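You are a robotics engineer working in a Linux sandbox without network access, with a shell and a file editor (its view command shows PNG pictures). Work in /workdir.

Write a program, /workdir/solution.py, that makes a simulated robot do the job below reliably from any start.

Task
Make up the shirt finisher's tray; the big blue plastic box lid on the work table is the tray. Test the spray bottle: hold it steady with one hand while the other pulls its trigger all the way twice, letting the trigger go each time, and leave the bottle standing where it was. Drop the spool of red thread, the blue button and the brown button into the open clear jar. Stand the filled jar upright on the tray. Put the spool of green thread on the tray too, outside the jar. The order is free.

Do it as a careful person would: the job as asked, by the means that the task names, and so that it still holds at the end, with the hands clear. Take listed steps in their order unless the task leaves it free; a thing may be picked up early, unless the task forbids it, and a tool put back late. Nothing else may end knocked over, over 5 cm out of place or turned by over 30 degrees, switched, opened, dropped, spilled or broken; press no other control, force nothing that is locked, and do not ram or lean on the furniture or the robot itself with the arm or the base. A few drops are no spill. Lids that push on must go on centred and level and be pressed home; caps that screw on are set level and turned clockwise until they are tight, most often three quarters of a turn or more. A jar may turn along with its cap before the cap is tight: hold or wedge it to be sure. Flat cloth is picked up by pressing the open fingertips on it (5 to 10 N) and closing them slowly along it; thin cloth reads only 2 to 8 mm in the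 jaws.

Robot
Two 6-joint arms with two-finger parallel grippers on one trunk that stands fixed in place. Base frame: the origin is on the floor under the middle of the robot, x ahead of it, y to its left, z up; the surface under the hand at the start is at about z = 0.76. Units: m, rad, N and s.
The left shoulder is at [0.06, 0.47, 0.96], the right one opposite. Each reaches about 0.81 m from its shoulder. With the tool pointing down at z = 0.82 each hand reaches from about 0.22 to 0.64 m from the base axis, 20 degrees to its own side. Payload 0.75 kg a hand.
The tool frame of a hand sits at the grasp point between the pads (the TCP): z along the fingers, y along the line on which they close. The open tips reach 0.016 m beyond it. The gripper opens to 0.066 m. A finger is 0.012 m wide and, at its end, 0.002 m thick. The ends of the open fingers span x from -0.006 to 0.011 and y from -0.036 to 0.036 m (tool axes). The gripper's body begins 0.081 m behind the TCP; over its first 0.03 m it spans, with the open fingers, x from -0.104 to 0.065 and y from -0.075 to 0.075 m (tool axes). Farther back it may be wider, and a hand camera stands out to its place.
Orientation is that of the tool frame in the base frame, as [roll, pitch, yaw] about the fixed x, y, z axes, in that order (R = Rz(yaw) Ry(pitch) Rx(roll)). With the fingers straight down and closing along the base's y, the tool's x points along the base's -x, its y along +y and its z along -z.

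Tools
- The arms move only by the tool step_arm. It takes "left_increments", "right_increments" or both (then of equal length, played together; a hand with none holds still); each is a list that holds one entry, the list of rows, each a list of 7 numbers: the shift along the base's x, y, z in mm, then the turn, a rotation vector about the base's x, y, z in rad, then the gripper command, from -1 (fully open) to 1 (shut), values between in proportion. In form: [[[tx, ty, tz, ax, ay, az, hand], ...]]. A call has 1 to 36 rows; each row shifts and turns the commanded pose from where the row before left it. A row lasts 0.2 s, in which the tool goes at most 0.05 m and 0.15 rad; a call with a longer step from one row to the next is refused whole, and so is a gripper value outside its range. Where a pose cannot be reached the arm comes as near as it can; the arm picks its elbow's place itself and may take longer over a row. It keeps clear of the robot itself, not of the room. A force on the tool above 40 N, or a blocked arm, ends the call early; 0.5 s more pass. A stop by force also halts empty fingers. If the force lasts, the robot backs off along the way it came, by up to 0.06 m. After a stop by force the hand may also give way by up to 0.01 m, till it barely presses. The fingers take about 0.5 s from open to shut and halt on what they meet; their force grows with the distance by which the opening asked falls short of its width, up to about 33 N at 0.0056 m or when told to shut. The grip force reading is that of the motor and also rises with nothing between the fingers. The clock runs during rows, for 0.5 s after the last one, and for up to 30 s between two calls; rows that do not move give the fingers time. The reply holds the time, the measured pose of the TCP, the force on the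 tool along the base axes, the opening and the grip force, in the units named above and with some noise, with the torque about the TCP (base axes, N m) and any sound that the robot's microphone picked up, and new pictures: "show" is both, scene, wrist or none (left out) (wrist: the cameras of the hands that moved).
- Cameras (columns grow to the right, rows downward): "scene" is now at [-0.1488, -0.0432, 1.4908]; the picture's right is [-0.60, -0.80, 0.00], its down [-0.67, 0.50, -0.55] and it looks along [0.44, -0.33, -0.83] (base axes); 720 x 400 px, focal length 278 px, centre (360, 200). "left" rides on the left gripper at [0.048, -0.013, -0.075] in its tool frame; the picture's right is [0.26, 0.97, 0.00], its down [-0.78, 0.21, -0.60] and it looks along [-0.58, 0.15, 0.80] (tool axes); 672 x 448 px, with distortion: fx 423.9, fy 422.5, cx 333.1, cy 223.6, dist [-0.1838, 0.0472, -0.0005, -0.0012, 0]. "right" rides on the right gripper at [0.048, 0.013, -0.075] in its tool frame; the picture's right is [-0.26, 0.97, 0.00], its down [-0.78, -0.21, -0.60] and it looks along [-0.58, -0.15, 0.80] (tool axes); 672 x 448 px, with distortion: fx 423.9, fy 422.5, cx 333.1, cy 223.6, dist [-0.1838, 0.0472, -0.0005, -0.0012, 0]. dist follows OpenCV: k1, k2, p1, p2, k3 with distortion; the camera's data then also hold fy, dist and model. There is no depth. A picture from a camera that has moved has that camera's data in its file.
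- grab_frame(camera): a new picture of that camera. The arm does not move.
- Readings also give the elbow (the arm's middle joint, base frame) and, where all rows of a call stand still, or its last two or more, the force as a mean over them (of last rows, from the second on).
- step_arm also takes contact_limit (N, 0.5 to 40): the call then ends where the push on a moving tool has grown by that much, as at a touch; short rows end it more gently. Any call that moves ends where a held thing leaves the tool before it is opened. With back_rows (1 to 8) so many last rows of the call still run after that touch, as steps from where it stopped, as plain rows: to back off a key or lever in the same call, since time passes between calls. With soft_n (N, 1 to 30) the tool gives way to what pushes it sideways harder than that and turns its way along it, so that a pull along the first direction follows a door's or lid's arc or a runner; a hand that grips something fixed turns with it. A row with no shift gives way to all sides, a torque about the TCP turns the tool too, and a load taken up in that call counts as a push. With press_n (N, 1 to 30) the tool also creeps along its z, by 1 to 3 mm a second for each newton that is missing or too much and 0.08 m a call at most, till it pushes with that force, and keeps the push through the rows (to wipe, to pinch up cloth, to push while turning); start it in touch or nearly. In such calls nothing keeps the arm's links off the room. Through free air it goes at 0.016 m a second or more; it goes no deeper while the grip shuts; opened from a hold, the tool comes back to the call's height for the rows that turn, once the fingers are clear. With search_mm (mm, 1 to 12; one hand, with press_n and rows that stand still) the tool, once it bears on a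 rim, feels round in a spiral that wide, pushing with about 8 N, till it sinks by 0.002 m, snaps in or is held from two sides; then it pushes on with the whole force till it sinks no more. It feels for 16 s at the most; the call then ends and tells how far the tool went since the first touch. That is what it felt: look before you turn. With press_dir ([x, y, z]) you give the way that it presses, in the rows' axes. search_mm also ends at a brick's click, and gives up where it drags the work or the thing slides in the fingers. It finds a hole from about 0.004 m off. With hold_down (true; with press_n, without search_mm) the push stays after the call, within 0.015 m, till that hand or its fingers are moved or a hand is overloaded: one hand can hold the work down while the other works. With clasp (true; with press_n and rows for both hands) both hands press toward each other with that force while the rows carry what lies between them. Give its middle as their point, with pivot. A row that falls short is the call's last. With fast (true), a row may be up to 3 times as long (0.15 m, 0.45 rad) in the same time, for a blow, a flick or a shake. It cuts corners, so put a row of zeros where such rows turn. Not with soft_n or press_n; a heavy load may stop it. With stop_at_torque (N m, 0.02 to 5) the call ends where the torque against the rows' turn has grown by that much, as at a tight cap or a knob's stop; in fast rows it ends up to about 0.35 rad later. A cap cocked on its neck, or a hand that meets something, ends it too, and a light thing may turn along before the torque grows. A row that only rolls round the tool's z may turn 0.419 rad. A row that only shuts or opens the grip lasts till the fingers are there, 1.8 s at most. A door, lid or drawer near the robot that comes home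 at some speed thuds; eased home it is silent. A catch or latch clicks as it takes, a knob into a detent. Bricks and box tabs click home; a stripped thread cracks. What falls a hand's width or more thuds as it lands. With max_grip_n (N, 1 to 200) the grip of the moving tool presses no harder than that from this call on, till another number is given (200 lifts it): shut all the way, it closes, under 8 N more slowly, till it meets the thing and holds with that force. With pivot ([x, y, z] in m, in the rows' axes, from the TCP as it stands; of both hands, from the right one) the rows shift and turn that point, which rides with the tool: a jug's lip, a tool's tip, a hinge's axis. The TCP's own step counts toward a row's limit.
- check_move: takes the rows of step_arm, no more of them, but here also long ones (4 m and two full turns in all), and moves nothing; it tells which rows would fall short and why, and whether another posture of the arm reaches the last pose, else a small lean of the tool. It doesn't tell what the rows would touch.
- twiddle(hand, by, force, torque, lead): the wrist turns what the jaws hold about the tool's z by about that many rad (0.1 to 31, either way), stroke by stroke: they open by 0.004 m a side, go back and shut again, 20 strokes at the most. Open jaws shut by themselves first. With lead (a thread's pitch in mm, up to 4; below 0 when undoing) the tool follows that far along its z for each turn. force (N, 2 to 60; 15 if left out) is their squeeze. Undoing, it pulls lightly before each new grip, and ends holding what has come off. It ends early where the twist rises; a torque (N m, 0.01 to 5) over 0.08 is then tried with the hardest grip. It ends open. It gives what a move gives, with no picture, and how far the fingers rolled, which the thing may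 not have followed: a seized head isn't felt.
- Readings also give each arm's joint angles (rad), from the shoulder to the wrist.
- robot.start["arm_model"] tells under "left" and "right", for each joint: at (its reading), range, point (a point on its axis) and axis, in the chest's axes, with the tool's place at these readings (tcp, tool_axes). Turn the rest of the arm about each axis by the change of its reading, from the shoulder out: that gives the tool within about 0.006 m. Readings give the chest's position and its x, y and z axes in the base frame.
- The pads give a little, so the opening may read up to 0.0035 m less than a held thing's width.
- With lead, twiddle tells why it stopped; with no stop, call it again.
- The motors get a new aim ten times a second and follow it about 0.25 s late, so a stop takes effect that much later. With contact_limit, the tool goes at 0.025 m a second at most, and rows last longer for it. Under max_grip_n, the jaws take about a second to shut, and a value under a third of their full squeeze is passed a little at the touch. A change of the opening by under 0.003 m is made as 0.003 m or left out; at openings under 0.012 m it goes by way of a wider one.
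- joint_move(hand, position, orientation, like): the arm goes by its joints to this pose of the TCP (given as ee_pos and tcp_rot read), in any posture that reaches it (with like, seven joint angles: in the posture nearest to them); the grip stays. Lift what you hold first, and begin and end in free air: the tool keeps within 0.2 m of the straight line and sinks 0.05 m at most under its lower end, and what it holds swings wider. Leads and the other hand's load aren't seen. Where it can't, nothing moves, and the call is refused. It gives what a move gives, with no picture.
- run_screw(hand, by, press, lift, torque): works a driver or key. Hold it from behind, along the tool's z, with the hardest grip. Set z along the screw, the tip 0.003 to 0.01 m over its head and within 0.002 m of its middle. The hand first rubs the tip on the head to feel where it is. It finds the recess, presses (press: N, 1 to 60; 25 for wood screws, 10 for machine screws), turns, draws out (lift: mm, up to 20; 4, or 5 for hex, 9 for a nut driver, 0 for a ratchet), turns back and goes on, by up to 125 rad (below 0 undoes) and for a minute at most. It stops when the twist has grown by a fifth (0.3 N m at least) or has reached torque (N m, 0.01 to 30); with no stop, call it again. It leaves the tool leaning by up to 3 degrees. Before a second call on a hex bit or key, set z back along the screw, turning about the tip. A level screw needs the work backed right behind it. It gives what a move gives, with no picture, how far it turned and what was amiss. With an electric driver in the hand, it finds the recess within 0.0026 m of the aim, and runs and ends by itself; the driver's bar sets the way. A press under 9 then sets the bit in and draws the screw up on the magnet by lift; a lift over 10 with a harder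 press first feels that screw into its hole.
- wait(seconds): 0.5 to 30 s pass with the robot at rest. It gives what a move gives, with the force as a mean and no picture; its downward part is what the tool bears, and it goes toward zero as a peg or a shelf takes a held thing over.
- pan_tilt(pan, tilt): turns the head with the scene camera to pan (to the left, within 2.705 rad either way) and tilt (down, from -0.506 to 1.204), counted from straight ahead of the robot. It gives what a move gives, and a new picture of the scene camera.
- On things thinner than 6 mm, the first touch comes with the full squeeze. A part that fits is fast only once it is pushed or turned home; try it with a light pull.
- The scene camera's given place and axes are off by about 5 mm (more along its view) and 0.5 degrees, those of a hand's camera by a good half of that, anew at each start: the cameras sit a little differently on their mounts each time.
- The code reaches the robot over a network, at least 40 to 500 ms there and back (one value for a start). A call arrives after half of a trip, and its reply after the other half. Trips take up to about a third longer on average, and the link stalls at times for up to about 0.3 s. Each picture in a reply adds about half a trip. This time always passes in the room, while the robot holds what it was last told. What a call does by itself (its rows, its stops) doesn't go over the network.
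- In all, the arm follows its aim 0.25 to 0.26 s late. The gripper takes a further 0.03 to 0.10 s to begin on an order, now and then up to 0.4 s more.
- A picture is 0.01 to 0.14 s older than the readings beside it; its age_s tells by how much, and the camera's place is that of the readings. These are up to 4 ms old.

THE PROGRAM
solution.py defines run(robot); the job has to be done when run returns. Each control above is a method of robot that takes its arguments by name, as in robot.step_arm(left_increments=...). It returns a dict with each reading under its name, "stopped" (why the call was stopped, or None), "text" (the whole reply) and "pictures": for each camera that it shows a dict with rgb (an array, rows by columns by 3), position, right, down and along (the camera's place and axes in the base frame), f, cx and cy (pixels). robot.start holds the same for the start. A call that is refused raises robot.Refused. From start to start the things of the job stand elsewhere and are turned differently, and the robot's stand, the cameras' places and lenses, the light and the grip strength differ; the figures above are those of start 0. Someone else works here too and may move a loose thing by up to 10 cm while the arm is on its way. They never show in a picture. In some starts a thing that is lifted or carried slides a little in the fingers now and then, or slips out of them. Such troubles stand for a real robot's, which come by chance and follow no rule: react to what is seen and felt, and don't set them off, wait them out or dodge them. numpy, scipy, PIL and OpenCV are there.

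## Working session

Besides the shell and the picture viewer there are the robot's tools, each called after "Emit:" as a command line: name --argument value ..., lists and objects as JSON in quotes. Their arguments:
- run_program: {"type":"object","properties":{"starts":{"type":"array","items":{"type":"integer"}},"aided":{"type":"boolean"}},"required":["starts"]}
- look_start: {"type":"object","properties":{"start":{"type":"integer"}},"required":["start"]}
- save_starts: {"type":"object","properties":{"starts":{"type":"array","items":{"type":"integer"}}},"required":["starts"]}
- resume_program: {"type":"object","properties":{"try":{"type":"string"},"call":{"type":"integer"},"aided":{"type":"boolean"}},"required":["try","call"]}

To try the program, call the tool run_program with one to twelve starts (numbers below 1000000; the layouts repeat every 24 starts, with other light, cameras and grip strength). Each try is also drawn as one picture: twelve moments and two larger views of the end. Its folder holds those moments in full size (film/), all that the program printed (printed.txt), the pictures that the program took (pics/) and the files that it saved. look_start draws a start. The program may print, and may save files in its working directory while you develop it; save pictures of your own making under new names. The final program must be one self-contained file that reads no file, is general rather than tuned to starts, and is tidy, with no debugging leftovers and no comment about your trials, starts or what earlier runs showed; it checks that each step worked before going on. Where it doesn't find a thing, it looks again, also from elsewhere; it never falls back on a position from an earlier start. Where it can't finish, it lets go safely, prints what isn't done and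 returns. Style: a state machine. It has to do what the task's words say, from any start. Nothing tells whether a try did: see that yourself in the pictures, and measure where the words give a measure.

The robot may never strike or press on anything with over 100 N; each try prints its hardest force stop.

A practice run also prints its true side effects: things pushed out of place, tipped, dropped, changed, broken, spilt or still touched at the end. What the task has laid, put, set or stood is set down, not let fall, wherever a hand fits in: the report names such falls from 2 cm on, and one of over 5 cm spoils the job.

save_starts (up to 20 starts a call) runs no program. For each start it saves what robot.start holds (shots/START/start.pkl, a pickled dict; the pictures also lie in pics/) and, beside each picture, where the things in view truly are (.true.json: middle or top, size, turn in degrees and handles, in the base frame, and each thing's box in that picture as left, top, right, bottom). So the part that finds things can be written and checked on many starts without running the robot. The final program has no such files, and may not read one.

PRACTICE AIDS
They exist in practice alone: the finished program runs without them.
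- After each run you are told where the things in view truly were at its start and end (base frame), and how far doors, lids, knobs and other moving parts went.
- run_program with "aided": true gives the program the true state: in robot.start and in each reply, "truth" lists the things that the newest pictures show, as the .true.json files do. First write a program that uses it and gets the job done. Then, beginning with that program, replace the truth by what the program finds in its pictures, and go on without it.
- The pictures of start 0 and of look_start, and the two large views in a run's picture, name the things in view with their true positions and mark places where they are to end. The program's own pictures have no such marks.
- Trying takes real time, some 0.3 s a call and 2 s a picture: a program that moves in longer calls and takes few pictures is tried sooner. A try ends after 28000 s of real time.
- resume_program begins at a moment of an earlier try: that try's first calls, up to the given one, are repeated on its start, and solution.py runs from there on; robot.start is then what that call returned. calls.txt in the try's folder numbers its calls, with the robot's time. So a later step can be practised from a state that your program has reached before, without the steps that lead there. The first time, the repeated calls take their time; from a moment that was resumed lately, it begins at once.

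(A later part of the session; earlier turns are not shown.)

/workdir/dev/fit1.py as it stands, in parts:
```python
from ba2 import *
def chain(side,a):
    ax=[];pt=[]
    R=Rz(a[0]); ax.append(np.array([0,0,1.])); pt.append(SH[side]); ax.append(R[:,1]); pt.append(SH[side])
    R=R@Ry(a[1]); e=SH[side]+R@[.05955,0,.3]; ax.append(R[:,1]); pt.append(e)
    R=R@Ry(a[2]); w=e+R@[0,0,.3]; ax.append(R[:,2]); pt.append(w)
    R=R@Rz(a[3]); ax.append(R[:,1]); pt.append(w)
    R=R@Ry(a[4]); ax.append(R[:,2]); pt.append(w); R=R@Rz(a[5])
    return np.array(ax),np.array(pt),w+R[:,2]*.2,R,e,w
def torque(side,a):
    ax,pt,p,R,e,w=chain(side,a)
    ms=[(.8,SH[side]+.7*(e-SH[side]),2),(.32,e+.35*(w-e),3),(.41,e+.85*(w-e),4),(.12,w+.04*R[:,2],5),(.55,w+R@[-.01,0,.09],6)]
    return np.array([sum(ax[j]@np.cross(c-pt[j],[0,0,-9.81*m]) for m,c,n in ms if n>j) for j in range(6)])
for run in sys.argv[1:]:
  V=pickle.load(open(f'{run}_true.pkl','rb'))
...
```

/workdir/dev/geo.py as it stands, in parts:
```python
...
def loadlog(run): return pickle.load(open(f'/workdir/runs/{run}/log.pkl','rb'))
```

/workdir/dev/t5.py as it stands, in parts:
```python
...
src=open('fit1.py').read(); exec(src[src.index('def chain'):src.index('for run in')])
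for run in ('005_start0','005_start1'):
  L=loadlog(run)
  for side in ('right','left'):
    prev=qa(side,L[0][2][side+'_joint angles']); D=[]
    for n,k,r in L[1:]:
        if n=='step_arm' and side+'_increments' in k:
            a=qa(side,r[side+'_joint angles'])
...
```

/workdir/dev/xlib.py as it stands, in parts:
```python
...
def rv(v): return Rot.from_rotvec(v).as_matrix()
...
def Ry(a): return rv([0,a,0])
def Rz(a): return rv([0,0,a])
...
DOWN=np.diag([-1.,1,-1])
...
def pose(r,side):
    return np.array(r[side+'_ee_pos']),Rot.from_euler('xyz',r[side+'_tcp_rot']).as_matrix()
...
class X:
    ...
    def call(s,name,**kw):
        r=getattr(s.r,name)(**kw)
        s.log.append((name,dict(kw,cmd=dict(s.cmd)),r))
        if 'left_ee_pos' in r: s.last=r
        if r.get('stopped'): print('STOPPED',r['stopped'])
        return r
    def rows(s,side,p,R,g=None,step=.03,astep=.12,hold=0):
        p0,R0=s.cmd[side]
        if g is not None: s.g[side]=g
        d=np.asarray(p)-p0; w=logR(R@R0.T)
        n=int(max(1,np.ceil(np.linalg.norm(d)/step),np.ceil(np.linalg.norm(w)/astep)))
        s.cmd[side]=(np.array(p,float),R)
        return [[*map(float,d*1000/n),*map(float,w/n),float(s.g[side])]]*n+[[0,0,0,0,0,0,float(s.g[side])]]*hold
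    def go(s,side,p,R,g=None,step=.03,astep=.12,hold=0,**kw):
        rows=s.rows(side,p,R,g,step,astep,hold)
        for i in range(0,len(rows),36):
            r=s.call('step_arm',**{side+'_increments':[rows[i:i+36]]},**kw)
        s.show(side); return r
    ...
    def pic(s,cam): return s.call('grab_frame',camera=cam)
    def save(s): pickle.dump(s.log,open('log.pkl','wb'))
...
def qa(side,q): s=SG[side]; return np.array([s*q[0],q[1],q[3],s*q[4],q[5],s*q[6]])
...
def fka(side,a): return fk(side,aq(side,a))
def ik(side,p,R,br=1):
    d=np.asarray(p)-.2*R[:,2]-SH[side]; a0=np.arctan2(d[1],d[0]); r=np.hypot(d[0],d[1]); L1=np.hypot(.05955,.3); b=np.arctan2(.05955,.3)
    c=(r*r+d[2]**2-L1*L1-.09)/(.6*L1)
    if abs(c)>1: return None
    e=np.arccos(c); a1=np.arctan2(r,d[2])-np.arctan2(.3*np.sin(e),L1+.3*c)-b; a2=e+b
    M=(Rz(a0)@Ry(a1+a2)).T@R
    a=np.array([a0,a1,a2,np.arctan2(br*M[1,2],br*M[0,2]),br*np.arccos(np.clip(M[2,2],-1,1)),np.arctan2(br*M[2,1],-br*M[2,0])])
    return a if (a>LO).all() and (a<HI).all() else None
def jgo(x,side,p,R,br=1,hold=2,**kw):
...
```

```bash
cd /workdir/dev && cat > t6.py <<'E'
from geo import *
from scipy.optimize import least_squares
src=open('fit1.py').read(); exec(src[src.index('def chain'):src.index('for run in')])
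for run in ('005_start0','005_start1'):
  L=loadlog(run)
  for side in ('right','left'):
    prev=qa(side,L[0][2][side+'_joint angles']); D=[]; C=[]
    for n,k,r in L[1:]:
        if n=='step_arm' and side+'_increments' in k:
            a=qa(side,r[side+'_joint angles'])
            if np.abs(k[side+'_increments'][0][-1][:6]).max()<1e-6:
                if a[2]>.55: D.append(np.r_[a,a-prev,torque(side,a)]); C.append(k['cmd'][side])
                prev=a
    D=np.array(D)
    def lags(x): return np.array([ik(side,p+x[:3],R@rv(x[3:])) for p,R in C])-D[:,:6]
    def res(x,show=False):
        lag=lags(x); o=[]
        for j in range(6):
            k=np.abs(D[:,6+j])>.04; s=np.sign(D[k,6+j]); g=D[k,12+j]; A=np.c_[s,g,s*np.abs(g)]; co=np.linalg.solve(A.T@A+1e-3*np.eye(3),A.T@lag[k,j]); o.append(lag[k,j]-A@co)
            if show: print('  j',j,'sign,g,s|g|',(co*1000).round(1),'res',(o[-1].std()*1000).round(1),'max',(np.abs(o[-1]).max()*1000).round(1))
        return np.concatenate(o)*1000
    s=least_squares(res,np.zeros(6),x_scale=1e-3,loss='soft_l1'); print(run,side,s.x,L[0][2][side+'_ee_pos']+s.x[:3]); res(s.x,True)
    if run=='005_start0' and side=='right':
        for l,d in zip(lags(s.x)[:25],D): print((l*1000).round(0),d[6:12].round(2))
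E
python3 t6.py 2>/dev/null; grep -m3 -B1 -A3 "^1[0-9] " ../runs/005_start0/calls.txt | head; python3 - <<'E'
from geo import *
L=loadlog('005_start0')
for n,k,r in L[2:8]:
    if n=='step_arm': print(len(k['right_increments'][0]),r['t']); print([l for l in r['text'].split('\n') if not l.startswith(('left','right_','chest','head'))])
E
```

```text
9 32.3 s step_arm
10 32.7 s grab_frame
11 41.1 s step_arm
12 41.5 s grab_frame
13 46.0 s step_arm
14 46.5 s grab_frame
15 48.6 s step_arm
7 4.0
['t: 4.0', "right joints allow a turn about the tool's z of: [2.443, -3.665]"]
26 10.1
['t: 10.1', "right joints allow a turn about the tool's z of: [4.014, -1.92]"]
19 15.5
['t: 15.5', "right joints allow a turn about the tool's z of: [2.793, -3.142]"]
33 23.6
['t: 23.6', "right joints allow a turn about the tool's z of: [0.873, -5.236]"]
```

```bash
cd /workdir/dev && sed -i 's/if np.abs(k\[side+._increments.\]\[0\]\[-1\]\[:6\]).max()<1e-6:/if np.abs(k[side+"_increments"][0][-1][:6]).max()<1e-6 and ik(side,*k["cmd"][side]) is not None:/' t6.py && python3 t6.py 2>&1 | tail -70
```

```text
Traceback (most recent call last):
  File "/workdir/dev/t6.py", line 22, in <module>
    s=least_squares(res,np.zeros(6),x_scale=1e-3,loss='soft_l1'); print(run,side,s.x,L[0][2][side+'_ee_pos']+s.x[:3]); res(s.x,True)
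  File "/workdir/dev/t6.py", line 17, in res
    lag=lags(x); o=[]
  File "/workdir/dev/t6.py", line 15, in lags
    def lags(x): return np.array([ik(side,p+x[:3],R@rv(x[3:])) for p,R in C])-D[:,:6]
                        ~~~~~~~~^^^^^^^^^^^^^^^^^^^^^^^^^^^^^^^^^^^^^^^^^^^^^
ValueError: setting an array element with a sequence. The requested array has an inhomogeneous shape after 1 dimensions. The detected shape was (45,) + inhomogeneous part.
```

```bash
cd /workdir/dev && sed -i 's/^src=open/LO[:]=-9;HI[:]=9\nsrc=open/' t6.py && python3 t6.py 2>&1 | tail -70
cd /workdir; cat > dev/e3.py <<'E'
def look(yaw,tilt,roll=0): return Rz(yaw)@Ry(-tilt)@DOWN@Rz(roll)
def run(robot):
    x=X(robot); side='right'
    try:
        x.call('pan_tilt',pan=-0.25,tilt=0.9)
        P=[.30,-.36,.86]; R=look(.5,0)
        jgo(x,side,[.3,-.36,1.0],R); jgo(x,side,P,R)
        a=ik(side,P,R); off=0
        for st in [.006]*6+[-.006]*12+[.006]*12+[-.02]*3+[.04]*2+[-.004]*8:
            off+=st
            r=x.call('step_arm',right_increments=[x.rows(side,*fka(side,a+off*np.array([1,1,-1,1,1,1])),hold=1)])
            print('S',round(off,3),((ik(side,*pose(r,side))-a)*[1,1,-1,1,1,1]*1000).round(1),r['right_ft_force'],r['right_moment'])
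        jgo(x,side,P,R)
        for g in (-1,-.6,-.3,0,.3,.6,1,.6,0,-.9,-1):
            x.go(side,P,R,g=g); x.pic(side)
        x.go(side,[.3,-.36,.80],R,hold=2)
        r=x.go(side,[.3,-.36,.755],R,step=.004,contact_limit=8); print(r['text'])
        for i in range(2): x.go(side,*x.cmd[side])
        for i in range(5): x.go(side,x.cmd[side][0]-[0,0,.003],R)
        x.go(side,x.cmd[side][0]+[0,0,.05],R,hold=2)
    finally:
        x.save()
E
cat dev/xlib.py dev/e3.py > solution.py
```

```text
005_start0 right [-0.0002  0.0007  0.005  -0.0075 -0.0144  0.0008] [ 0.3546 -0.3526  1.0839]
  j 0 sign,g,s|g| [3.1 0.  0. ] res 2.6 max 6.0
  j 1 sign,g,s|g| [12.5 -3.6  0.9] res 2.7 max 5.0
  j 2 sign,g,s|g| [-44.4  -2.4  15.5] res 3.8 max 7.7
  j 3 sign,g,s|g| [  1.6 -20.6   3.6] res 2.4 max 5.7
  j 4 sign,g,s|g| [  2.6 -12.4  19.4] res 2.8 max 9.1
  j 5 sign,g,s|g| [  3.6   1.6 -67.9] res 2.6 max 7.1
[  6. -30. -14.  -2.  -1.   6.] [ 0.24 -0.04 -0.07  0.    0.13  0.24]
[  3.   0. -11.  -0.   4.   4.] [-0.3   0.06 -0.06  0.09  0.   -1.59]
[  7. -24.   6.  -3.   2.   6.] [ 0.59 -0.29  0.17 -0.07  0.02  1.1 ]
[  2.  -1. -19.  -1.  -4.   7.] [ 0.27  0.49 -0.54  0.06 -0.11  2.05]
[ -4.  -5. -11.   5.   7.  -7.] [-0.79  0.41 -0.45  0.19  0.53 -2.26]
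[  0. -33.   4.   2. -12.   1.] [ 0.48 -0.67  1.04 -0.02 -1.12  2.26]
[ -5.  -2. -16.   8.   3.  -3.] [-0.26  0.66 -0.85  0.26  0.61 -0.95]
[  0. -29. -17.  10.   7.   2.] [ 0.05  0.   -0.04  0.1   0.1   0.1 ]
[-6. -4. -2.  3. -2. -3.] [-0.05  0.    0.02 -0.09 -0.09 -0.1 ]
[ -3.  -7.  -1.   4. -14.  -6.] [-0.06  0.03  0.04 -0.1  -0.09 -0.1 ]
[  1. -35.  -7.  10.  -2.   1.] [ 0.06  0.   -0.03  0.09  0.09  0.09]
[ -5. -25.  -1.   2.   6.   1.] [-0.25 -0.59  0.78 -0.1   0.19 -1.24]
[  0.  -1. -18.   1.  -2.  -2.] [ 0.34  0.26 -0.39 -0.25 -0.02 -0.07]
[  0. -26.   1.  -1.  -3.  -3.] [ 0.02 -0.5   0.41 -0.22 -0.14  0.02]
[ -9. -16.  -1.   7.   2.  -9.] [-0.36 -0.12  0.12  0.14  0.   -0.18]
[ -3.  -3. -11.   1.   0.  -7.] [ 0.41  0.6  -0.57 -0.41  0.11 -0.54]
[ -0.   0. -16.   5.   2.   3.] [-0.    0.18 -0.37  0.7   0.22  1.6 ]
[  1. -29. -17.   7.   2.   5.] [ 0.06  0.   -0.04  0.1   0.1   0.1 ]
[-1.  0. -6. -5. -5. -1.] [-0.06 -0.    0.03 -0.09 -0.1  -0.1 ]
[ -0.   4. -11.   0.  -3.  -2.] [-0.06  0.02  0.04 -0.1  -0.1  -0.1 ]
[  6. -26. -21.   4.   7.   4.] [ 0.05  0.   -0.03  0.1   0.09  0.1 ]
[  1. -42.   4.  -2.  -7.   6.] [-0.01 -0.01  0.13 -0.02 -0.54  1.5 ]
[  4. -31.  -7.  -3.   7.  -1.] [ 0.11 -0.22  0.37 -0.33  0.37 -1.59]
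[ -4.  -6. -14.   1.   5.  -9.] [-0.29  0.4  -0.67 -0.24  0.11 -2.57]
[  4. -34.  -7.   2.  -2.   4.] [ 0.24 -0.37  0.57  0.24 -0.13  2.56]
005_start0 left [ 0.0004 -0.0005  0.0044  0.0017 -0.0182 -0.0001] [0.3961 0.4702 1.0789]
  j 0 sign,g,s|g| [3.2 0.  0. ] res 2.0 max 5.5
  j 1 sign,g,s|g| [ 5.3 -3.4  2.2] res 3.1 max 7.0
  j 2 sign,g,s|g| [ 64.4  -1.1 -16.6] res 4.5 max 7.6
  j 3 sign,g,s|g| [  1.3 -10.5  19.1] res 2.1 max 3.8
  j 4 sign,g,s|g| [  2.5 -47.7  -2.7] res 3.1 max 8.3
  j 5 sign,g,s|g| [  3.8 -76.8  34.6] res 3.0 max 7.0
005_start1 right [-0.0009 -0.0001  0.004  -0.0102 -0.0109 -0.0001] [ 0.2951 -0.2964  1.1399]
  j 0 sign,g,s|g| [2.5 0.  0. ] res 2.2 max 6.0
  j 1 sign,g,s|g| [ 9.3 -3.6  1.5] res 2.3 max 5.3
  j 2 sign,g,s|g| [27.8 -1.9 -6. ] res 3.3 max 6.6
  j 3 sign,g,s|g| [  1.5 -16.3  10.9] res 2.5 max 6.3
  j 4 sign,g,s|g| [ 2.8 -4.2 25. ] res 3.4 max 10.1
  j 5 sign,g,s|g| [  3.8 -79.4 -91. ] res 2.9 max 8.2
005_start1 left [-0.0006 -0.0005  0.0048 -0.0006 -0.0164  0.0026] [0.3963 0.47   1.1366]
  j 0 sign,g,s|g| [2.7 0.  0. ] res 2.1 max 5.1
  j 1 sign,g,s|g| [ 4.9 -3.4  2.4] res 2.1 max 3.6
  j 2 sign,g,s|g| [-54.3  -2.7  19. ] res 1.7 max 3.9
  j 3 sign,g,s|g| [ 3.2  6.2 16.5] res 2.1 max 4.2
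  j 4 sign,g,s|g| [  1.2 -11.7  27.1] res 2.3 max 5.6
  j 5 sign,g,s|g| [  3.4 -76.5 -95.8] res 3.1 max 5.3
```

Emit:
run_program --starts '[0]'

```text
start 0: the program ran to its end; ended at 102 s after 79 calls; force stops 1, the hardest at 53 N; side effects: none; picture: runs/006_start0/film.png
truly, at the start (base frame, m): spray bottle middle [0.41, -0.11, 0.86], turned -180.0 degrees; spray trigger middle [0.375, -0.129, 0.967], turned to -0.0 degrees (shut 0.0, open 20.0); thread spool middle [0.31, -0.149, 0.781], turned -165.0 degrees; pin jar middle [0.337, -0.226, 0.826], turned -86.0 degrees; button middle [0.262, -0.234, 0.762], turned -87.0 degrees; button middle [0.365, -0.313, 0.762], turned -10.0 degrees; box lid middle [0.6, -0.19, 0.772], turned -90.0 degrees; thread spool middle [0.341, -0.027, 0.781], turned 89.0 degrees; iron heat dial middle [0.307, 0.457, 0.853], turned to 0.0 degrees (shut 0.0, open 270.0); iron middle [0.3, 0.455, 0.867], turned -166.0 degrees; spray head middle [0.398, -0.114, 0.892], turned 180.0 degrees; folded white shirt middle [0.417, 0.24, 0.795], its own corners (two of the hem, then the upper outer ends) [[0.584, 0.267, 0.792], [0.581, 0.212, 0.793], [0.52, 0.257, 0.791], [0.516, 0.214, 0.796]], the middle of its top edge [0.606, 0.237, 0.789], 26% lying open; hang tag middle [0.516, 0.254, 0.803], its own corners [[0.55, 0.219, 0.8], [0.528, 0.301, 0.8], [0.483, 0.289, 0.803], [0.505, 0.207, 0.803]], 100% lying open; stiff black shirt middle [0.458, 0.26, 0.779], turned -87.0 degrees; tag string middle [0.541, 0.197, 0.802]
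truly, at the end (base frame, m): spray bottle middle [0.41, -0.11, 0.86], turned -180.0 degrees; spray trigger middle [0.375, -0.129, 0.967], turned to -0.0 degrees (shut 0.0, open 20.0); thread spool middle [0.31, -0.149, 0.781], turned -165.0 degrees; pin jar middle [0.337, -0.226, 0.826], turned -86.0 degrees; button middle [0.262, -0.234, 0.762], turned -87.0 degrees; button middle [0.365, -0.313, 0.762], turned -10.0 degrees; box lid middle [0.6, -0.19, 0.772], turned -90.0 degrees; thread spool middle [0.341, -0.027, 0.781], turned 89.0 degrees; iron heat dial middle [0.307, 0.457, 0.853], turned to 0.0 degrees (shut 0.0, open 270.0); iron middle [0.3, 0.455, 0.867], turned -166.0 degrees; spray head middle [0.398, -0.114, 0.892], turned 180.0 degrees; folded white shirt middle [0.417, 0.24, 0.795], its own corners (two of the hem, then the upper outer ends) [[0.584, 0.267, 0.792], [0.581, 0.212, 0.793], [0.52, 0.257, 0.791], [0.516, 0.214, 0.796]], the middle of its top edge [0.606, 0.237, 0.789], 26% lying open; hang tag middle [0.516, 0.254, 0.803], its own corners [[0.55, 0.219, 0.8], [0.528, 0.301, 0.8], [0.483, 0.289, 0.803], [0.505, 0.207, 0.803]], 100% lying open; stiff black shirt middle [0.458, 0.26, 0.779], turned -87.0 degrees; tag string middle [0.541, 0.197, 0.802]
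truly, parts that move: spray trigger turns from 0 (shut) to 20 (open) degrees: -0 at the start, -0 to -0 on the way, -0 at the end; iron heat dial turns from 0 (shut) to 270 (open) degrees: 0 at the start, 0 to 0 on the way, 0 at the end
t_ee_pos: [0.3956, 0.4705, 1.0744]
left_tcp_rot: [-3.14, -0.014, 3.14]
left_ft_force: [3.8, -0.4, 3.9]
left_moment: [0.04, 0.31, -0.02]
left_finger_gap: 0.066
left_grasp_force: 0.1
left_joint angles: [-0.002, -0.07, 0.0, 1.604, 0.002, 1.621, -0.005]
left_elbow: [0.0991, 0.47, 1.2629]
right_ee_pos: [0.2992, -0.3602, 0.7765]
right_tcp_rot: [3.14, 0.012, -2.641]
right_ft_force: [-2.8, -2.1, -0.6]
right_moment: [0.14, -0.43, 0.05]
right_finger_gap: 0.066
right_grasp_force: 0.0
right_joint angles: [0.428, 0.208, 0.0, 2.445, 0.007, 0.476, -0.08]
right_elbow: [0.169, -0.4201, 1.2409]
right joints allow a turn about the tool's z of: [3.142, -2.967]
chest position: [0.0, -0.0001, 0.96]
chest axes: [[1.0, 0.0, 0.0], [0.0, 1.0, -0.0001], [0.0, 0.0001, 1.0]]
head pan, tilt: [-0.25, 0.899]
stopped in row 10 (right hand): the force on the tool changed by as much as was asked; the commanded pose now lies on the row's line, as far along as the tool got
72 right t 92.8 cmd [ 0.3   -0.36   0.755] err mm [-1.  -0.2 21.6] deg [ 0.4 -0.6  0. ] q [0.428, 0.208, 0.0, 2.445, 0.007, 0.478, -0.08] F [4.0, 0.1, -2.2] gap 0.066 0.1
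73 right t 93.9 cmd [ 0.3   -0.36   0.755] err mm [-1.  -0.2 21.6] deg [ 0.4 -0.6  0. ] q [0.428, 0.208, 0.0, 2.445, 0.007, 0.478, -0.08] F [4.0, 0.6, -2.2] gap 0.066 0.1
74 right t 95.0 cmd [ 0.3   -0.36   0.752] err mm [-0.9 -0.2 24.5] deg [ 0.4 -0.6 -0.1] q [0.428, 0.208, 0.0, 2.445, 0.007, 0.476, -0.077] F [2.7, -0.3, 7.8] gap 0.066 0.0
75 right t 96.1 cmd [ 0.3   -0.36   0.749] err mm [-0.5 -0.1 27.3] deg [ 0.5 -0.8 -0.7] q [0.428, 0.208, 0.0, 2.445, 0.005, 0.473, -0.068] F [-1.3, -1.9, 21.3] gap 0.066 0.0
76 right t 97.2 cmd [ 0.3   -0.36   0.746] err mm [-0.1 -0.2 30. ] deg [ 0.5 -0.9 -0.7] q [0.428, 0.209, 0.0, 2.449, 0.003, 0.468, -0.065] F [-2.7, -1.3, 37.7] gap 0.066 0.0
STOPPED stopped in row 1 (right hand): the force on the tool passed its limit at 53 N (the readings are from after the stop); the commanded pose is now the measured one
77 right t 98.5 cmd [ 0.3   -0.36   0.743] err mm [-0.3 -0.1 33.4] deg [ 0.6 -0.9 -0.9] q [0.428, 0.206, 0.0, 2.449, 0.003, 0.468, -0.061] F [-3.5, 0.7, 5.6] gap 0.0658 0.0
78 right t 99.6 cmd [ 0.3  -0.36  0.74] err mm [-0.2 -0.1 36.4] deg [ 0.6 -0.9 -0.9] q [0.428, 0.208, 0.0, 2.449, 0.005, 0.468, -0.061] F [-4.7, -0.1, 14.5] gap 0.0658 0.1
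79 right t 101.3 cmd [ 0.3  -0.36  0.79] err mm [-3.5 -1.6 27.3] deg [ 0.1  0.2 -0.7] q [0.426, 0.065, 0.0, 2.424, 0.005, 0.654, -0.066] F [-0.1, -0.6, -11.6] gap 0.066 0.0
```

```bash
cd /workdir && cut -c1-230 runs/006_start0/printed.txt | head -80; cat runs/006_start0/calls.txt | tail -35 | head -30
```

```text
2 right t 4.6 cmd [ 0.3  -0.36  1.  ] err mm [-0.2 -1.6 -1.5] deg [-0.   1.  -0.4] q [0.421, -0.281, 0.0, 2.075, 0.007, 1.365, -0.073] F [11.7, 4.2, 3.4] gap 0.066 0.1
3 right t 7.7 cmd [ 0.3  -0.36  0.86] err mm [ 0.  -0.2  6.9] deg [ 0.5 -0.4 -0.3] q [0.424, -0.079, 0.0, 2.365, 0.009, 0.845, -0.079] F [1.2, 0.3, 7.0] gap 0.066 0.0
S 0.006 [  1.5 -16.9   1.6   8.3   9.8  -2.7] [0.1, -1.3, 6.6] [-0.23, 0.37, 0.09]
S 0.012 [ 7.9 -9.7  0.6 14.  12.9  7.9] [-6.9, -4.8, 0.8] [0.1, -0.38, 0.08]
S 0.018 [15.  -3.7  3.1 20.3 16.6 14.9] [-9.9, -4.4, -0.8] [0.11, -0.39, -0.01]
S 0.024 [18.8  2.1  9.8 29.2 26.6 21. ] [-8.8, -4.6, 0.8] [0.06, -0.19, 0.05]
S 0.03 [20.8  4.7 10.5 38.6 25.9 18.8] [-10.3, -5.8, -0.3] [0.09, -0.38, 0.1]
S 0.036 [32.1 12.  18.3 38.5 33.  30.4] [-8.9, -7.0, -0.7] [0.2, -0.37, 0.0]
S 0.03 [29.3 12.2 18.9 38.2 35.6 25.9] [-9.8, -2.6, -1.7] [0.2, -0.39, -0.04]
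S 0.024 [22.1 11.1 18.2 35.3 32.3 13.5] [4.7, 3.4, 1.5] [-0.09, 0.39, -0.06]
S 0.018 [16.5 12.1 17.2 31.1 32.2 12.6] [5.7, 4.7, -1.2] [-0.03, 0.27, -0.07]
S 0.012 [15.9 11.1  7.9 16.4 23.5 12.5] [9.4, 6.7, -2.1] [-0.13, 0.43, -0.09]
S 0.006 [ 8.2  7.1  3.2 15.  20.8  6.7] [10.3, 6.1, -3.2] [-0.13, 0.37, -0.07]
S 0.0 [ 5.3 -0.7 -3.3  6.1 13.8  1.6] [10.6, 6.4, -3.1] [-0.13, 0.4, -0.1]
S -0.006 [-5.  -4.1 -5.   3.6 11.4 -6. ] [10.7, 7.1, -2.6] [-0.13, 0.44, -0.08]
S -0.012 [ -8.8 -12.4 -13.8  -5.2   1.3 -16.9] [11.1, 6.2, -2.7] [-0.09, 0.39, -0.08]
S -0.018 [-16.7 -15.7 -18.1  -7.8  -1.  -23. ] [10.5, 6.7, -3.7] [-0.13, 0.44, -0.1]
S -0.024 [-22.2 -19.  -22.5 -17.5 -11.9 -24.8] [10.8, 6.4, -3.5] [-0.05, 0.27, -0.07]
S -0.03 [-34.  -26.4 -29.4 -16.7 -15.5 -44.1] [11.4, 6.2, -3.3] [-0.11, 0.38, -0.09]
S -0.036 [-39.6 -30.8 -32.7 -18.4 -19.8 -49.5] [9.9, 6.0, -3.9] [-0.04, 0.32, -0.11]
S -0.03 [-39.7 -30.9 -33.7 -18.5 -20.7 -49.5] [11.5, 3.0, -2.4] [-0.11, 0.43, -0.02]
S -0.024 [-31.7 -29.7 -32.8 -18.6 -20.9 -42.4] [6.6, 1.2, -4.3] [-0.07, 0.03, 0.08]
S -0.018 [-27.2 -31.3 -33.7  -9.6 -17.2 -37.2] [-1.8, -2.6, -5.5] [0.08, -0.39, 0.09]
S -0.012 [-18.  -30.3 -26.6  -7.7  -6.9 -20.4] [-5.7, -4.8, -4.5] [0.16, -0.38, 0.0]
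S -0.006 [-10.3 -27.4 -16.9  -1.1   1.4 -17.2] [-9.1, -5.4, 0.5] [0.1, -0.41, 0.12]
S -0.0 [ -5.9 -22.3 -11.5   5.3   6.2  -9.1] [-9.9, -6.0, -0.1] [0.01, -0.2, 0.1]
S 0.006 [ -2.8 -17.3  -9.2  13.3   4.8  -9.3] [-9.1, -6.3, -0.9] [0.04, -0.34, 0.05]
S 0.012 [  7.2 -10.5  -1.3  16.5  14.    2.6] [-8.7, -6.2, -0.4] [0.22, -0.36, 0.0]
S 0.018 [12.9 -2.6  9.8 22.7 24.3  9.4] [-8.6, -6.1, -0.9] [0.2, -0.36, -0.01]
S 0.024 [16.6  0.1  9.7 29.5 22.6 15.5] [-7.5, -5.4, 0.6] [0.06, -0.25, 0.08]
S 0.03 [22.5 12.8 18.5 32.7 32.6 19.6] [-10.1, -5.2, -0.6] [0.1, -0.42, 0.12]
S 0.036 [29.  13.9 20.  39.7 35.  28.6] [-8.2, -5.3, -0.2] [0.1, -0.35, 0.1]
S 0.016 [17.  12.2 13.7 24.7 25.5 12.2] [8.2, 6.3, -1.2] [-0.12, 0.4, -0.1]
S -0.004 [ -4.1  -3.5 -10.6   6.9   0.3  -9.3] [11.9, 5.5, -2.6] [-0.1, 0.43, -0.09]
S -0.024 [-28.1 -21.4 -28.5 -10.3 -17.  -37.6] [11.2, 6.1, -3.7] [-0.11, 0.39, -0.07]
S 0.016 [10.9 -4.7  1.9 20.1 18.4  9. ] [-9.6, -6.6, -0.8] [0.09, -0.35, 0.09]
S 0.056 [55.  29.3 33.9 56.7 49.4 56.2] [-9.2, -5.3, 0.5] [0.1, -0.31, 0.03]
S 0.052 [50.6 30.3 34.5 57.5 51.3 49.3] [-9.6, -3.8, -0.9] [0.17, -0.38, 0.04]
S 0.048 [46.5 29.7 34.7 57.2 52.3 44.5] [-5.0, -0.9, 0.5] [0.03, -0.01, -0.02]
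S 0.044 [43.9 31.  35.6 53.1 49.  42.3] [3.6, 2.8, 2.0] [-0.13, 0.37, -0.04]
S 0.04 [41.3 30.4 35.1 47.4 48.3 36.4] [6.4, 3.6, 1.0] [-0.09, 0.39, -0.09]
S 0.036 [34.9 29.7 32.8 47.1 47.  30.2] [5.2, 3.8, -0.3] [-0.13, 0.37, -0.04]
S 0.032 [31.4 30.  27.2 42.2 36.  29.5] [8.7, 5.6, -1.3] [-0.1, 0.38, -0.09]
S 0.028 [24.6 28.9 19.9 40.2 32.2 16.8] [11.5, 5.9, -4.2] [-0.1, 0.41, -0.08]
S 0.024 [19.9 25.9 18.5 37.2 32.9 12. ] [11.3, 6.5, -3.6] [-0.14, 0.39, -0.05]
47 right t 66.0 cmd [ 0.3  -0.36  0.86] err mm [-3.3  0.5 -1. ] deg [-0.   0.9  0. ] q [0.433, -0.051, 0.0, 2.368, 0.007, 0.838, -0.073] F [12.1, 6.9, -2.9] gap 0.066 0.0
48 right t 67.1 cmd [ 0.3  -0.36  0.86] err mm [-3.3  0.5 -1. ] deg [-0.   0.9  0. ] q [0.433, -0.051, 0.0, 2.37, 0.007, 0.838, -0.073] F [11.3, 6.7, -4.6] gap 0.066 0.0
50 right t 69.0 cmd [ 0.3  -0.36  0.86] err mm [-3.4  0.1 -1.9] deg [-0.1  0.7  0. ] q [0.433, -0.051, 0.0, 2.372, 0.005, 0.834, -0.073] F [11.7, 5.6, -3.1] gap 0.0529 0.1
52 right t 71.0 cmd [ 0.3  -0.36  0.86] err mm [-3.5  0.3 -1.9] deg [0.  0.8 0.3] q [0.433, -0.051, 0.0, 2.372, 0.007, 0.833, -0.077] F [5.6, 4.3, -7.2] gap 0.043 0.0
54 right t 73.0 cmd [ 0.3  -0.36  0.86] err mm [-3.3 -0.3 -1.9] deg [-0.   0.8  0.4] q [0.429, -0.051, 0.0, 2.372, 0.009, 0.833, -0.082] F [4.7, 2.9, -6.6] gap 0.0329 0.0
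56 right t 74.9 cmd [ 0.3  -0.36  0.86] err mm [-3.3 -0.1 -1.9] deg [0.1 0.8 0.3] q [0.429, -0.051, 0.0, 2.372, 0.01, 0.833, -0.082] F [4.1, 3.9, -6.7] gap 0.023 0.1
58 right t 76.9 cmd [ 0.3  -0.36  0.86] err mm [-3.4  0.  -1.9] deg [0.1 0.8 0.1] q [0.429, -0.051, 0.0, 2.372, 0.01, 0.833, -0.082] F [5.0, 3.8, -6.8] gap 0.0131 0.0
60 right t 78.8 cmd [ 0.3  -0.36  0.86] err mm [-3.  -0.2 -1.6] deg [0.1 0.7 0.3] q [0.429, -0.052, 0.0, 2.372, 0.009, 0.833, -0.082] F [10.9, 4.6, -3.4] gap 0.0 25.5
62 right t 80.7 cmd [ 0.3  -0.36  0.86] err mm [-3.1 -0.1 -1.6] deg [0.1 0.8 0.3] q [0.428, -0.052, 0.0, 2.372, 0.01, 0.833, -0.086] F [5.6, 3.1, -6.5] gap 0.0131 0.1
64 right t 82.7 cmd [ 0.3  -0.36  0.86] err mm [-3.1  0.  -1.6] deg [0.1 0.8 0.3] q [0.428, -0.052, 0.0, 2.372, 0.012, 0.833, -0.086] F [5.9, 4.1, -6.9] gap 0.0329 0.0
66 right t 84.6 cmd [ 0.3  -0.36  0.86] err mm [-2.8 -0.6 -1.4] deg [0.3 0.8 0. ] q [0.424, -0.052, 0.0, 2.372, 0.012, 0.833, -0.086] F [7.0, 4.4, -6.2] gap 0.063 0.2
68 right t 86.3 cmd [ 0.3  -0.36  0.86] err mm [-3.5 -1.4 -1.5] deg [-0.1  0.9 -0.1] q [0.426, -0.052, 0.0, 2.372, 0.009, 0.838, -0.079] F [6.7, 1.6, -4.8] gap 0.066 0.1
70 right t 88.7 cmd [ 0.3  -0.36  0.8 ] err mm [0.4 0.4 6.6] deg [ 0.5 -0.8 -0.1] q [0.428, 0.103, 0.0, 2.429, 0.007, 0.595, -0.075] F [3.2, 0.2, 7.7] gap 0.066 0.1
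STOPPED stopped in row 10 (right hand): the force on the tool changed by as much as was asked; the commanded pose now lies on the row's line, as far along as the tool got
71 right t 91.6 cmd [ 0.3   -0.36   0.755] err mm [-0.8 -0.2 21.5] deg [ 0.4 -0.6  0. ] q [0.428, 0.208, 0.0, 2.445, 0.007, 0.476, -0.08] F [-2.8, -2.1, -0.6] gap 0.066 0.0
t: 91.6
left_ee_pos: [0.3956, 0.4705, 1.0744]
left_tcp_rot: [-3.14, -0.014, 3.14]
left_ft_force: [3.8, -0.4, 3.9]
left_moment: [0.04, 0.31, -0.02]
left_finger_gap: 0.066
left_grasp_force: 0.1
left_joint angles: [-0.002, -0.07, 0.0, 1.604, 0.002, 1.621, -0.005]
left_elbow: [0.0991, 0.47, 1.2629]
right_ee_pos: [0.2992, -0.3602, 0.7765]
right_tcp_rot: [3.14, 0.012, -2.641]
right_ft_force: [-2.8, -2.1, -0.6]
right_moment: [0.14, -0.43, 0.05]
right_finger_gap: 0.066
right_grasp_force: 0.0
right_joint angles: [0.428, 0.208, 0.0, 2.445, 0.007, 0.476, -0.08]
right_elbow: [0.169, -0.4201, 1.2409]
right joints allow a turn about the tool's z of: [3.142, -2.967]
chest position: [0.0, -0.0001, 0.96]
chest axes: [[1.0, 0.0, 0.0], [0.0, 1.0, -0.0001], [0.0, 0.0001, 1.0]]
45 63.0 s step_arm
46 64.3 s step_arm
47 66.0 s step_arm
48 67.1 s step_arm
49 67.5 s grab_frame
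50 69.0 s step_arm
51 69.5 s grab_frame
52 71.0 s step_arm
53 71.5 s grab_frame
54 73.0 s step_arm
55 73.4 s grab_frame
56 74.9 s step_arm
57 75.4 s grab_frame
58 76.9 s step_arm
59 77.3 s grab_frame
60 78.8 s step_arm
61 79.2 s grab_frame
62 80.7 s step_arm
63 81.2 s grab_frame
64 82.7 s step_arm
65 83.1 s grab_frame
66 84.6 s step_arm
67 85.0 s grab_frame
68 86.3 s step_arm
69 86.8 s grab_frame
70 88.7 s step_arm
71 91.6 s step_arm
72 92.8 s step_arm
73 93.9 s step_arm
74 95.0 s step_arm
```

```bash
cd /workdir && ls dev runs shots | head -80 && cat dev/xlib.py
```

```text
dev:
005_start0_true.pkl
005_start1_true.pkl
ba.py
ba2.py
ba3.py
e1.py
e2.py
e3.py
f_left.png
f_right.png
fit1.py
geo.py
m.png
m2.png
mont.py
rect.py
scenes0.png
scenes1.png
scenes2.png
scenes3.png
summ.py
t1.py
t2.py
t3.py
t4.py
t5.py
t6.py
xlib.py
z.png
z2.png

runs:
002_start1
004_start0
005_start0
005_start1
006_start0

shots:
0
1
10
11
12
13
14
15
16
17
18
19
2
20
21
22
23
3
4
5
6
7
8
9
import pickle, time
import numpy as np, cv2
from scipy.spatial.transform import Rotation as Rot
np.set_printoptions(precision=4, suppress=True, linewidth=160)
def rv(v): return Rot.from_rotvec(v).as_matrix()
def Rx(a): return rv([a,0,0])
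def Ry(a): return rv([0,a,0])
def Rz(a): return rv([0,0,a])
def logR(R): return Rot.from_matrix(R).as_rotvec()
def unit(v): v=np.asarray(v,float); return v/np.linalg.norm(v)
DOWN=np.diag([-1.,1,-1])
SH={'left':np.array([.06,.47,.96]),'right':np.array([.06,-.47,.96])}
SG={'left':-1.,'right':1.}
def fk(side,q):
    s=SG[side]
    R=Rz(s*q[0])@Ry(q[1]); e=SH[side]+R@[.05955,0,.3]
    R=R@Ry(q[3]); w=e+R@[0,0,.3]
    R=R@Rz(s*q[4])@Ry(q[5])@Rz(s*q[6])
    return w+R@[0,0,.2],R
def pose(r,side):
    return np.array(r[side+'_ee_pos']),Rot.from_euler('xyz',r[side+'_tcp_rot']).as_matrix()
def frame(z,y):
    z=unit(z); y=np.asarray(y,float); y=unit(y-z*(y@z)); return np.column_stack([np.cross(y,z),y,z])
class X:
    def __init__(s,robot):
        s.r=robot; s.last=robot.start; s.log=[('start',None,robot.start)]
        s.cmd={k:pose(robot.start,k) for k in SH}; s.g={k:-1. for k in SH}
    def call(s,name,**kw):
        r=getattr(s.r,name)(**kw)
        s.log.append((name,dict(kw,cmd=dict(s.cmd)),r))
        if 'left_ee_pos' in r: s.last=r
        if r.get('stopped'): print('STOPPED',r['stopped'])
        return r
    def rows(s,side,p,R,g=None,step=.03,astep=.12,hold=0):
        p0,R0=s.cmd[side]
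        if g is not None: s.g[side]=g
        d=np.asarray(p)-p0; w=logR(R@R0.T)
        n=int(max(1,np.ceil(np.linalg.norm(d)/step),np.ceil(np.linalg.norm(w)/astep)))
        s.cmd[side]=(np.array(p,float),R)
        return [[*map(float,d*1000/n),*map(float,w/n),float(s.g[side])]]*n+[[0,0,0,0,0,0,float(s.g[side])]]*hold
    def go(s,side,p,R,g=None,step=.03,astep=.12,hold=0,**kw):
        rows=s.rows(side,p,R,g,step,astep,hold)
        for i in range(0,len(rows),36):
            r=s.call('step_arm',**{side+'_increments':[rows[i:i+36]]},**kw)
        s.show(side); return r
    def show(s,side):
        pm,Rm=pose(s.last,side); p,R=s.cmd[side]
        print(len(s.log)-1,side,'t',s.last['t'],'cmd',p,'err mm',np.round((pm-p)*1000,1),'deg',np.round(np.degrees(logR(Rm@R.T)),1),'q',s.last[side+'_joint angles'],'F',s.last[side+'_ft_force'],'gap',s.last[side+'_finger_gap'],s.last[side+'_grasp_force'])
    def pic(s,cam): return s.call('grab_frame',camera=cam)
    def save(s): pickle.dump(s.log,open('log.pkl','wb'))
LO=np.array([-3.054,-1.815,.035,-3.054,-1.832,-3.054]); HI=np.array([3.054,1.221,3.106,3.054,2.199,3.054])
def qa(side,q): s=SG[side]; return np.array([s*q[0],q[1],q[3],s*q[4],q[5],s*q[6]])
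def aq(side,a): s=SG[side]; return [float(v) for v in (s*a[0],a[1],0,a[2],s*a[3],a[4],s*a[5])]
def fka(side,a): return fk(side,aq(side,a))
def ik(side,p,R,br=1):
    d=np.asarray(p)-.2*R[:,2]-SH[side]; a0=np.arctan2(d[1],d[0]); r=np.hypot(d[0],d[1]); L1=np.hypot(.05955,.3); b=np.arctan2(.05955,.3)
    c=(r*r+d[2]**2-L1*L1-.09)/(.6*L1)
    if abs(c)>1: return None
    e=np.arccos(c); a1=np.arctan2(r,d[2])-np.arctan2(.3*np.sin(e),L1+.3*c)-b; a2=e+b
    M=(Rz(a0)@Ry(a1+a2)).T@R
    a=np.array([a0,a1,a2,np.arctan2(br*M[1,2],br*M[0,2]),br*np.arccos(np.clip(M[2,2],-1,1)),np.arctan2(br*M[2,1],-br*M[2,0])])
    return a if (a>LO).all() and (a<HI).all() else None
def jgo(x,side,p,R,br=1,hold=2,**kw):
    cur=qa(side,x.last[side+'_joint angles'])
    a0=ik(side,*x.cmd[side],1 if cur[4]>0 else -1); a1=ik(side,p,R,br)
    if a0 is None: a0=cur
    if a1 is None: print('no ik',p); return None
    n=int(np.ceil(np.abs(a1-a0).max()/.07))+1; rows=[]
    for t in np.arange(1,n+1)/n: rows+=x.rows(side,*fka(side,a0+t*(a1-a0)),step=.045,astep=.14)
    rows+=x.rows(side,p,R)*hold
    for i in range(0,len(rows),36): r=x.call('step_arm',**{side+'_increments':[rows[i:i+36]]},**kw)
    x.show(side); return r
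```

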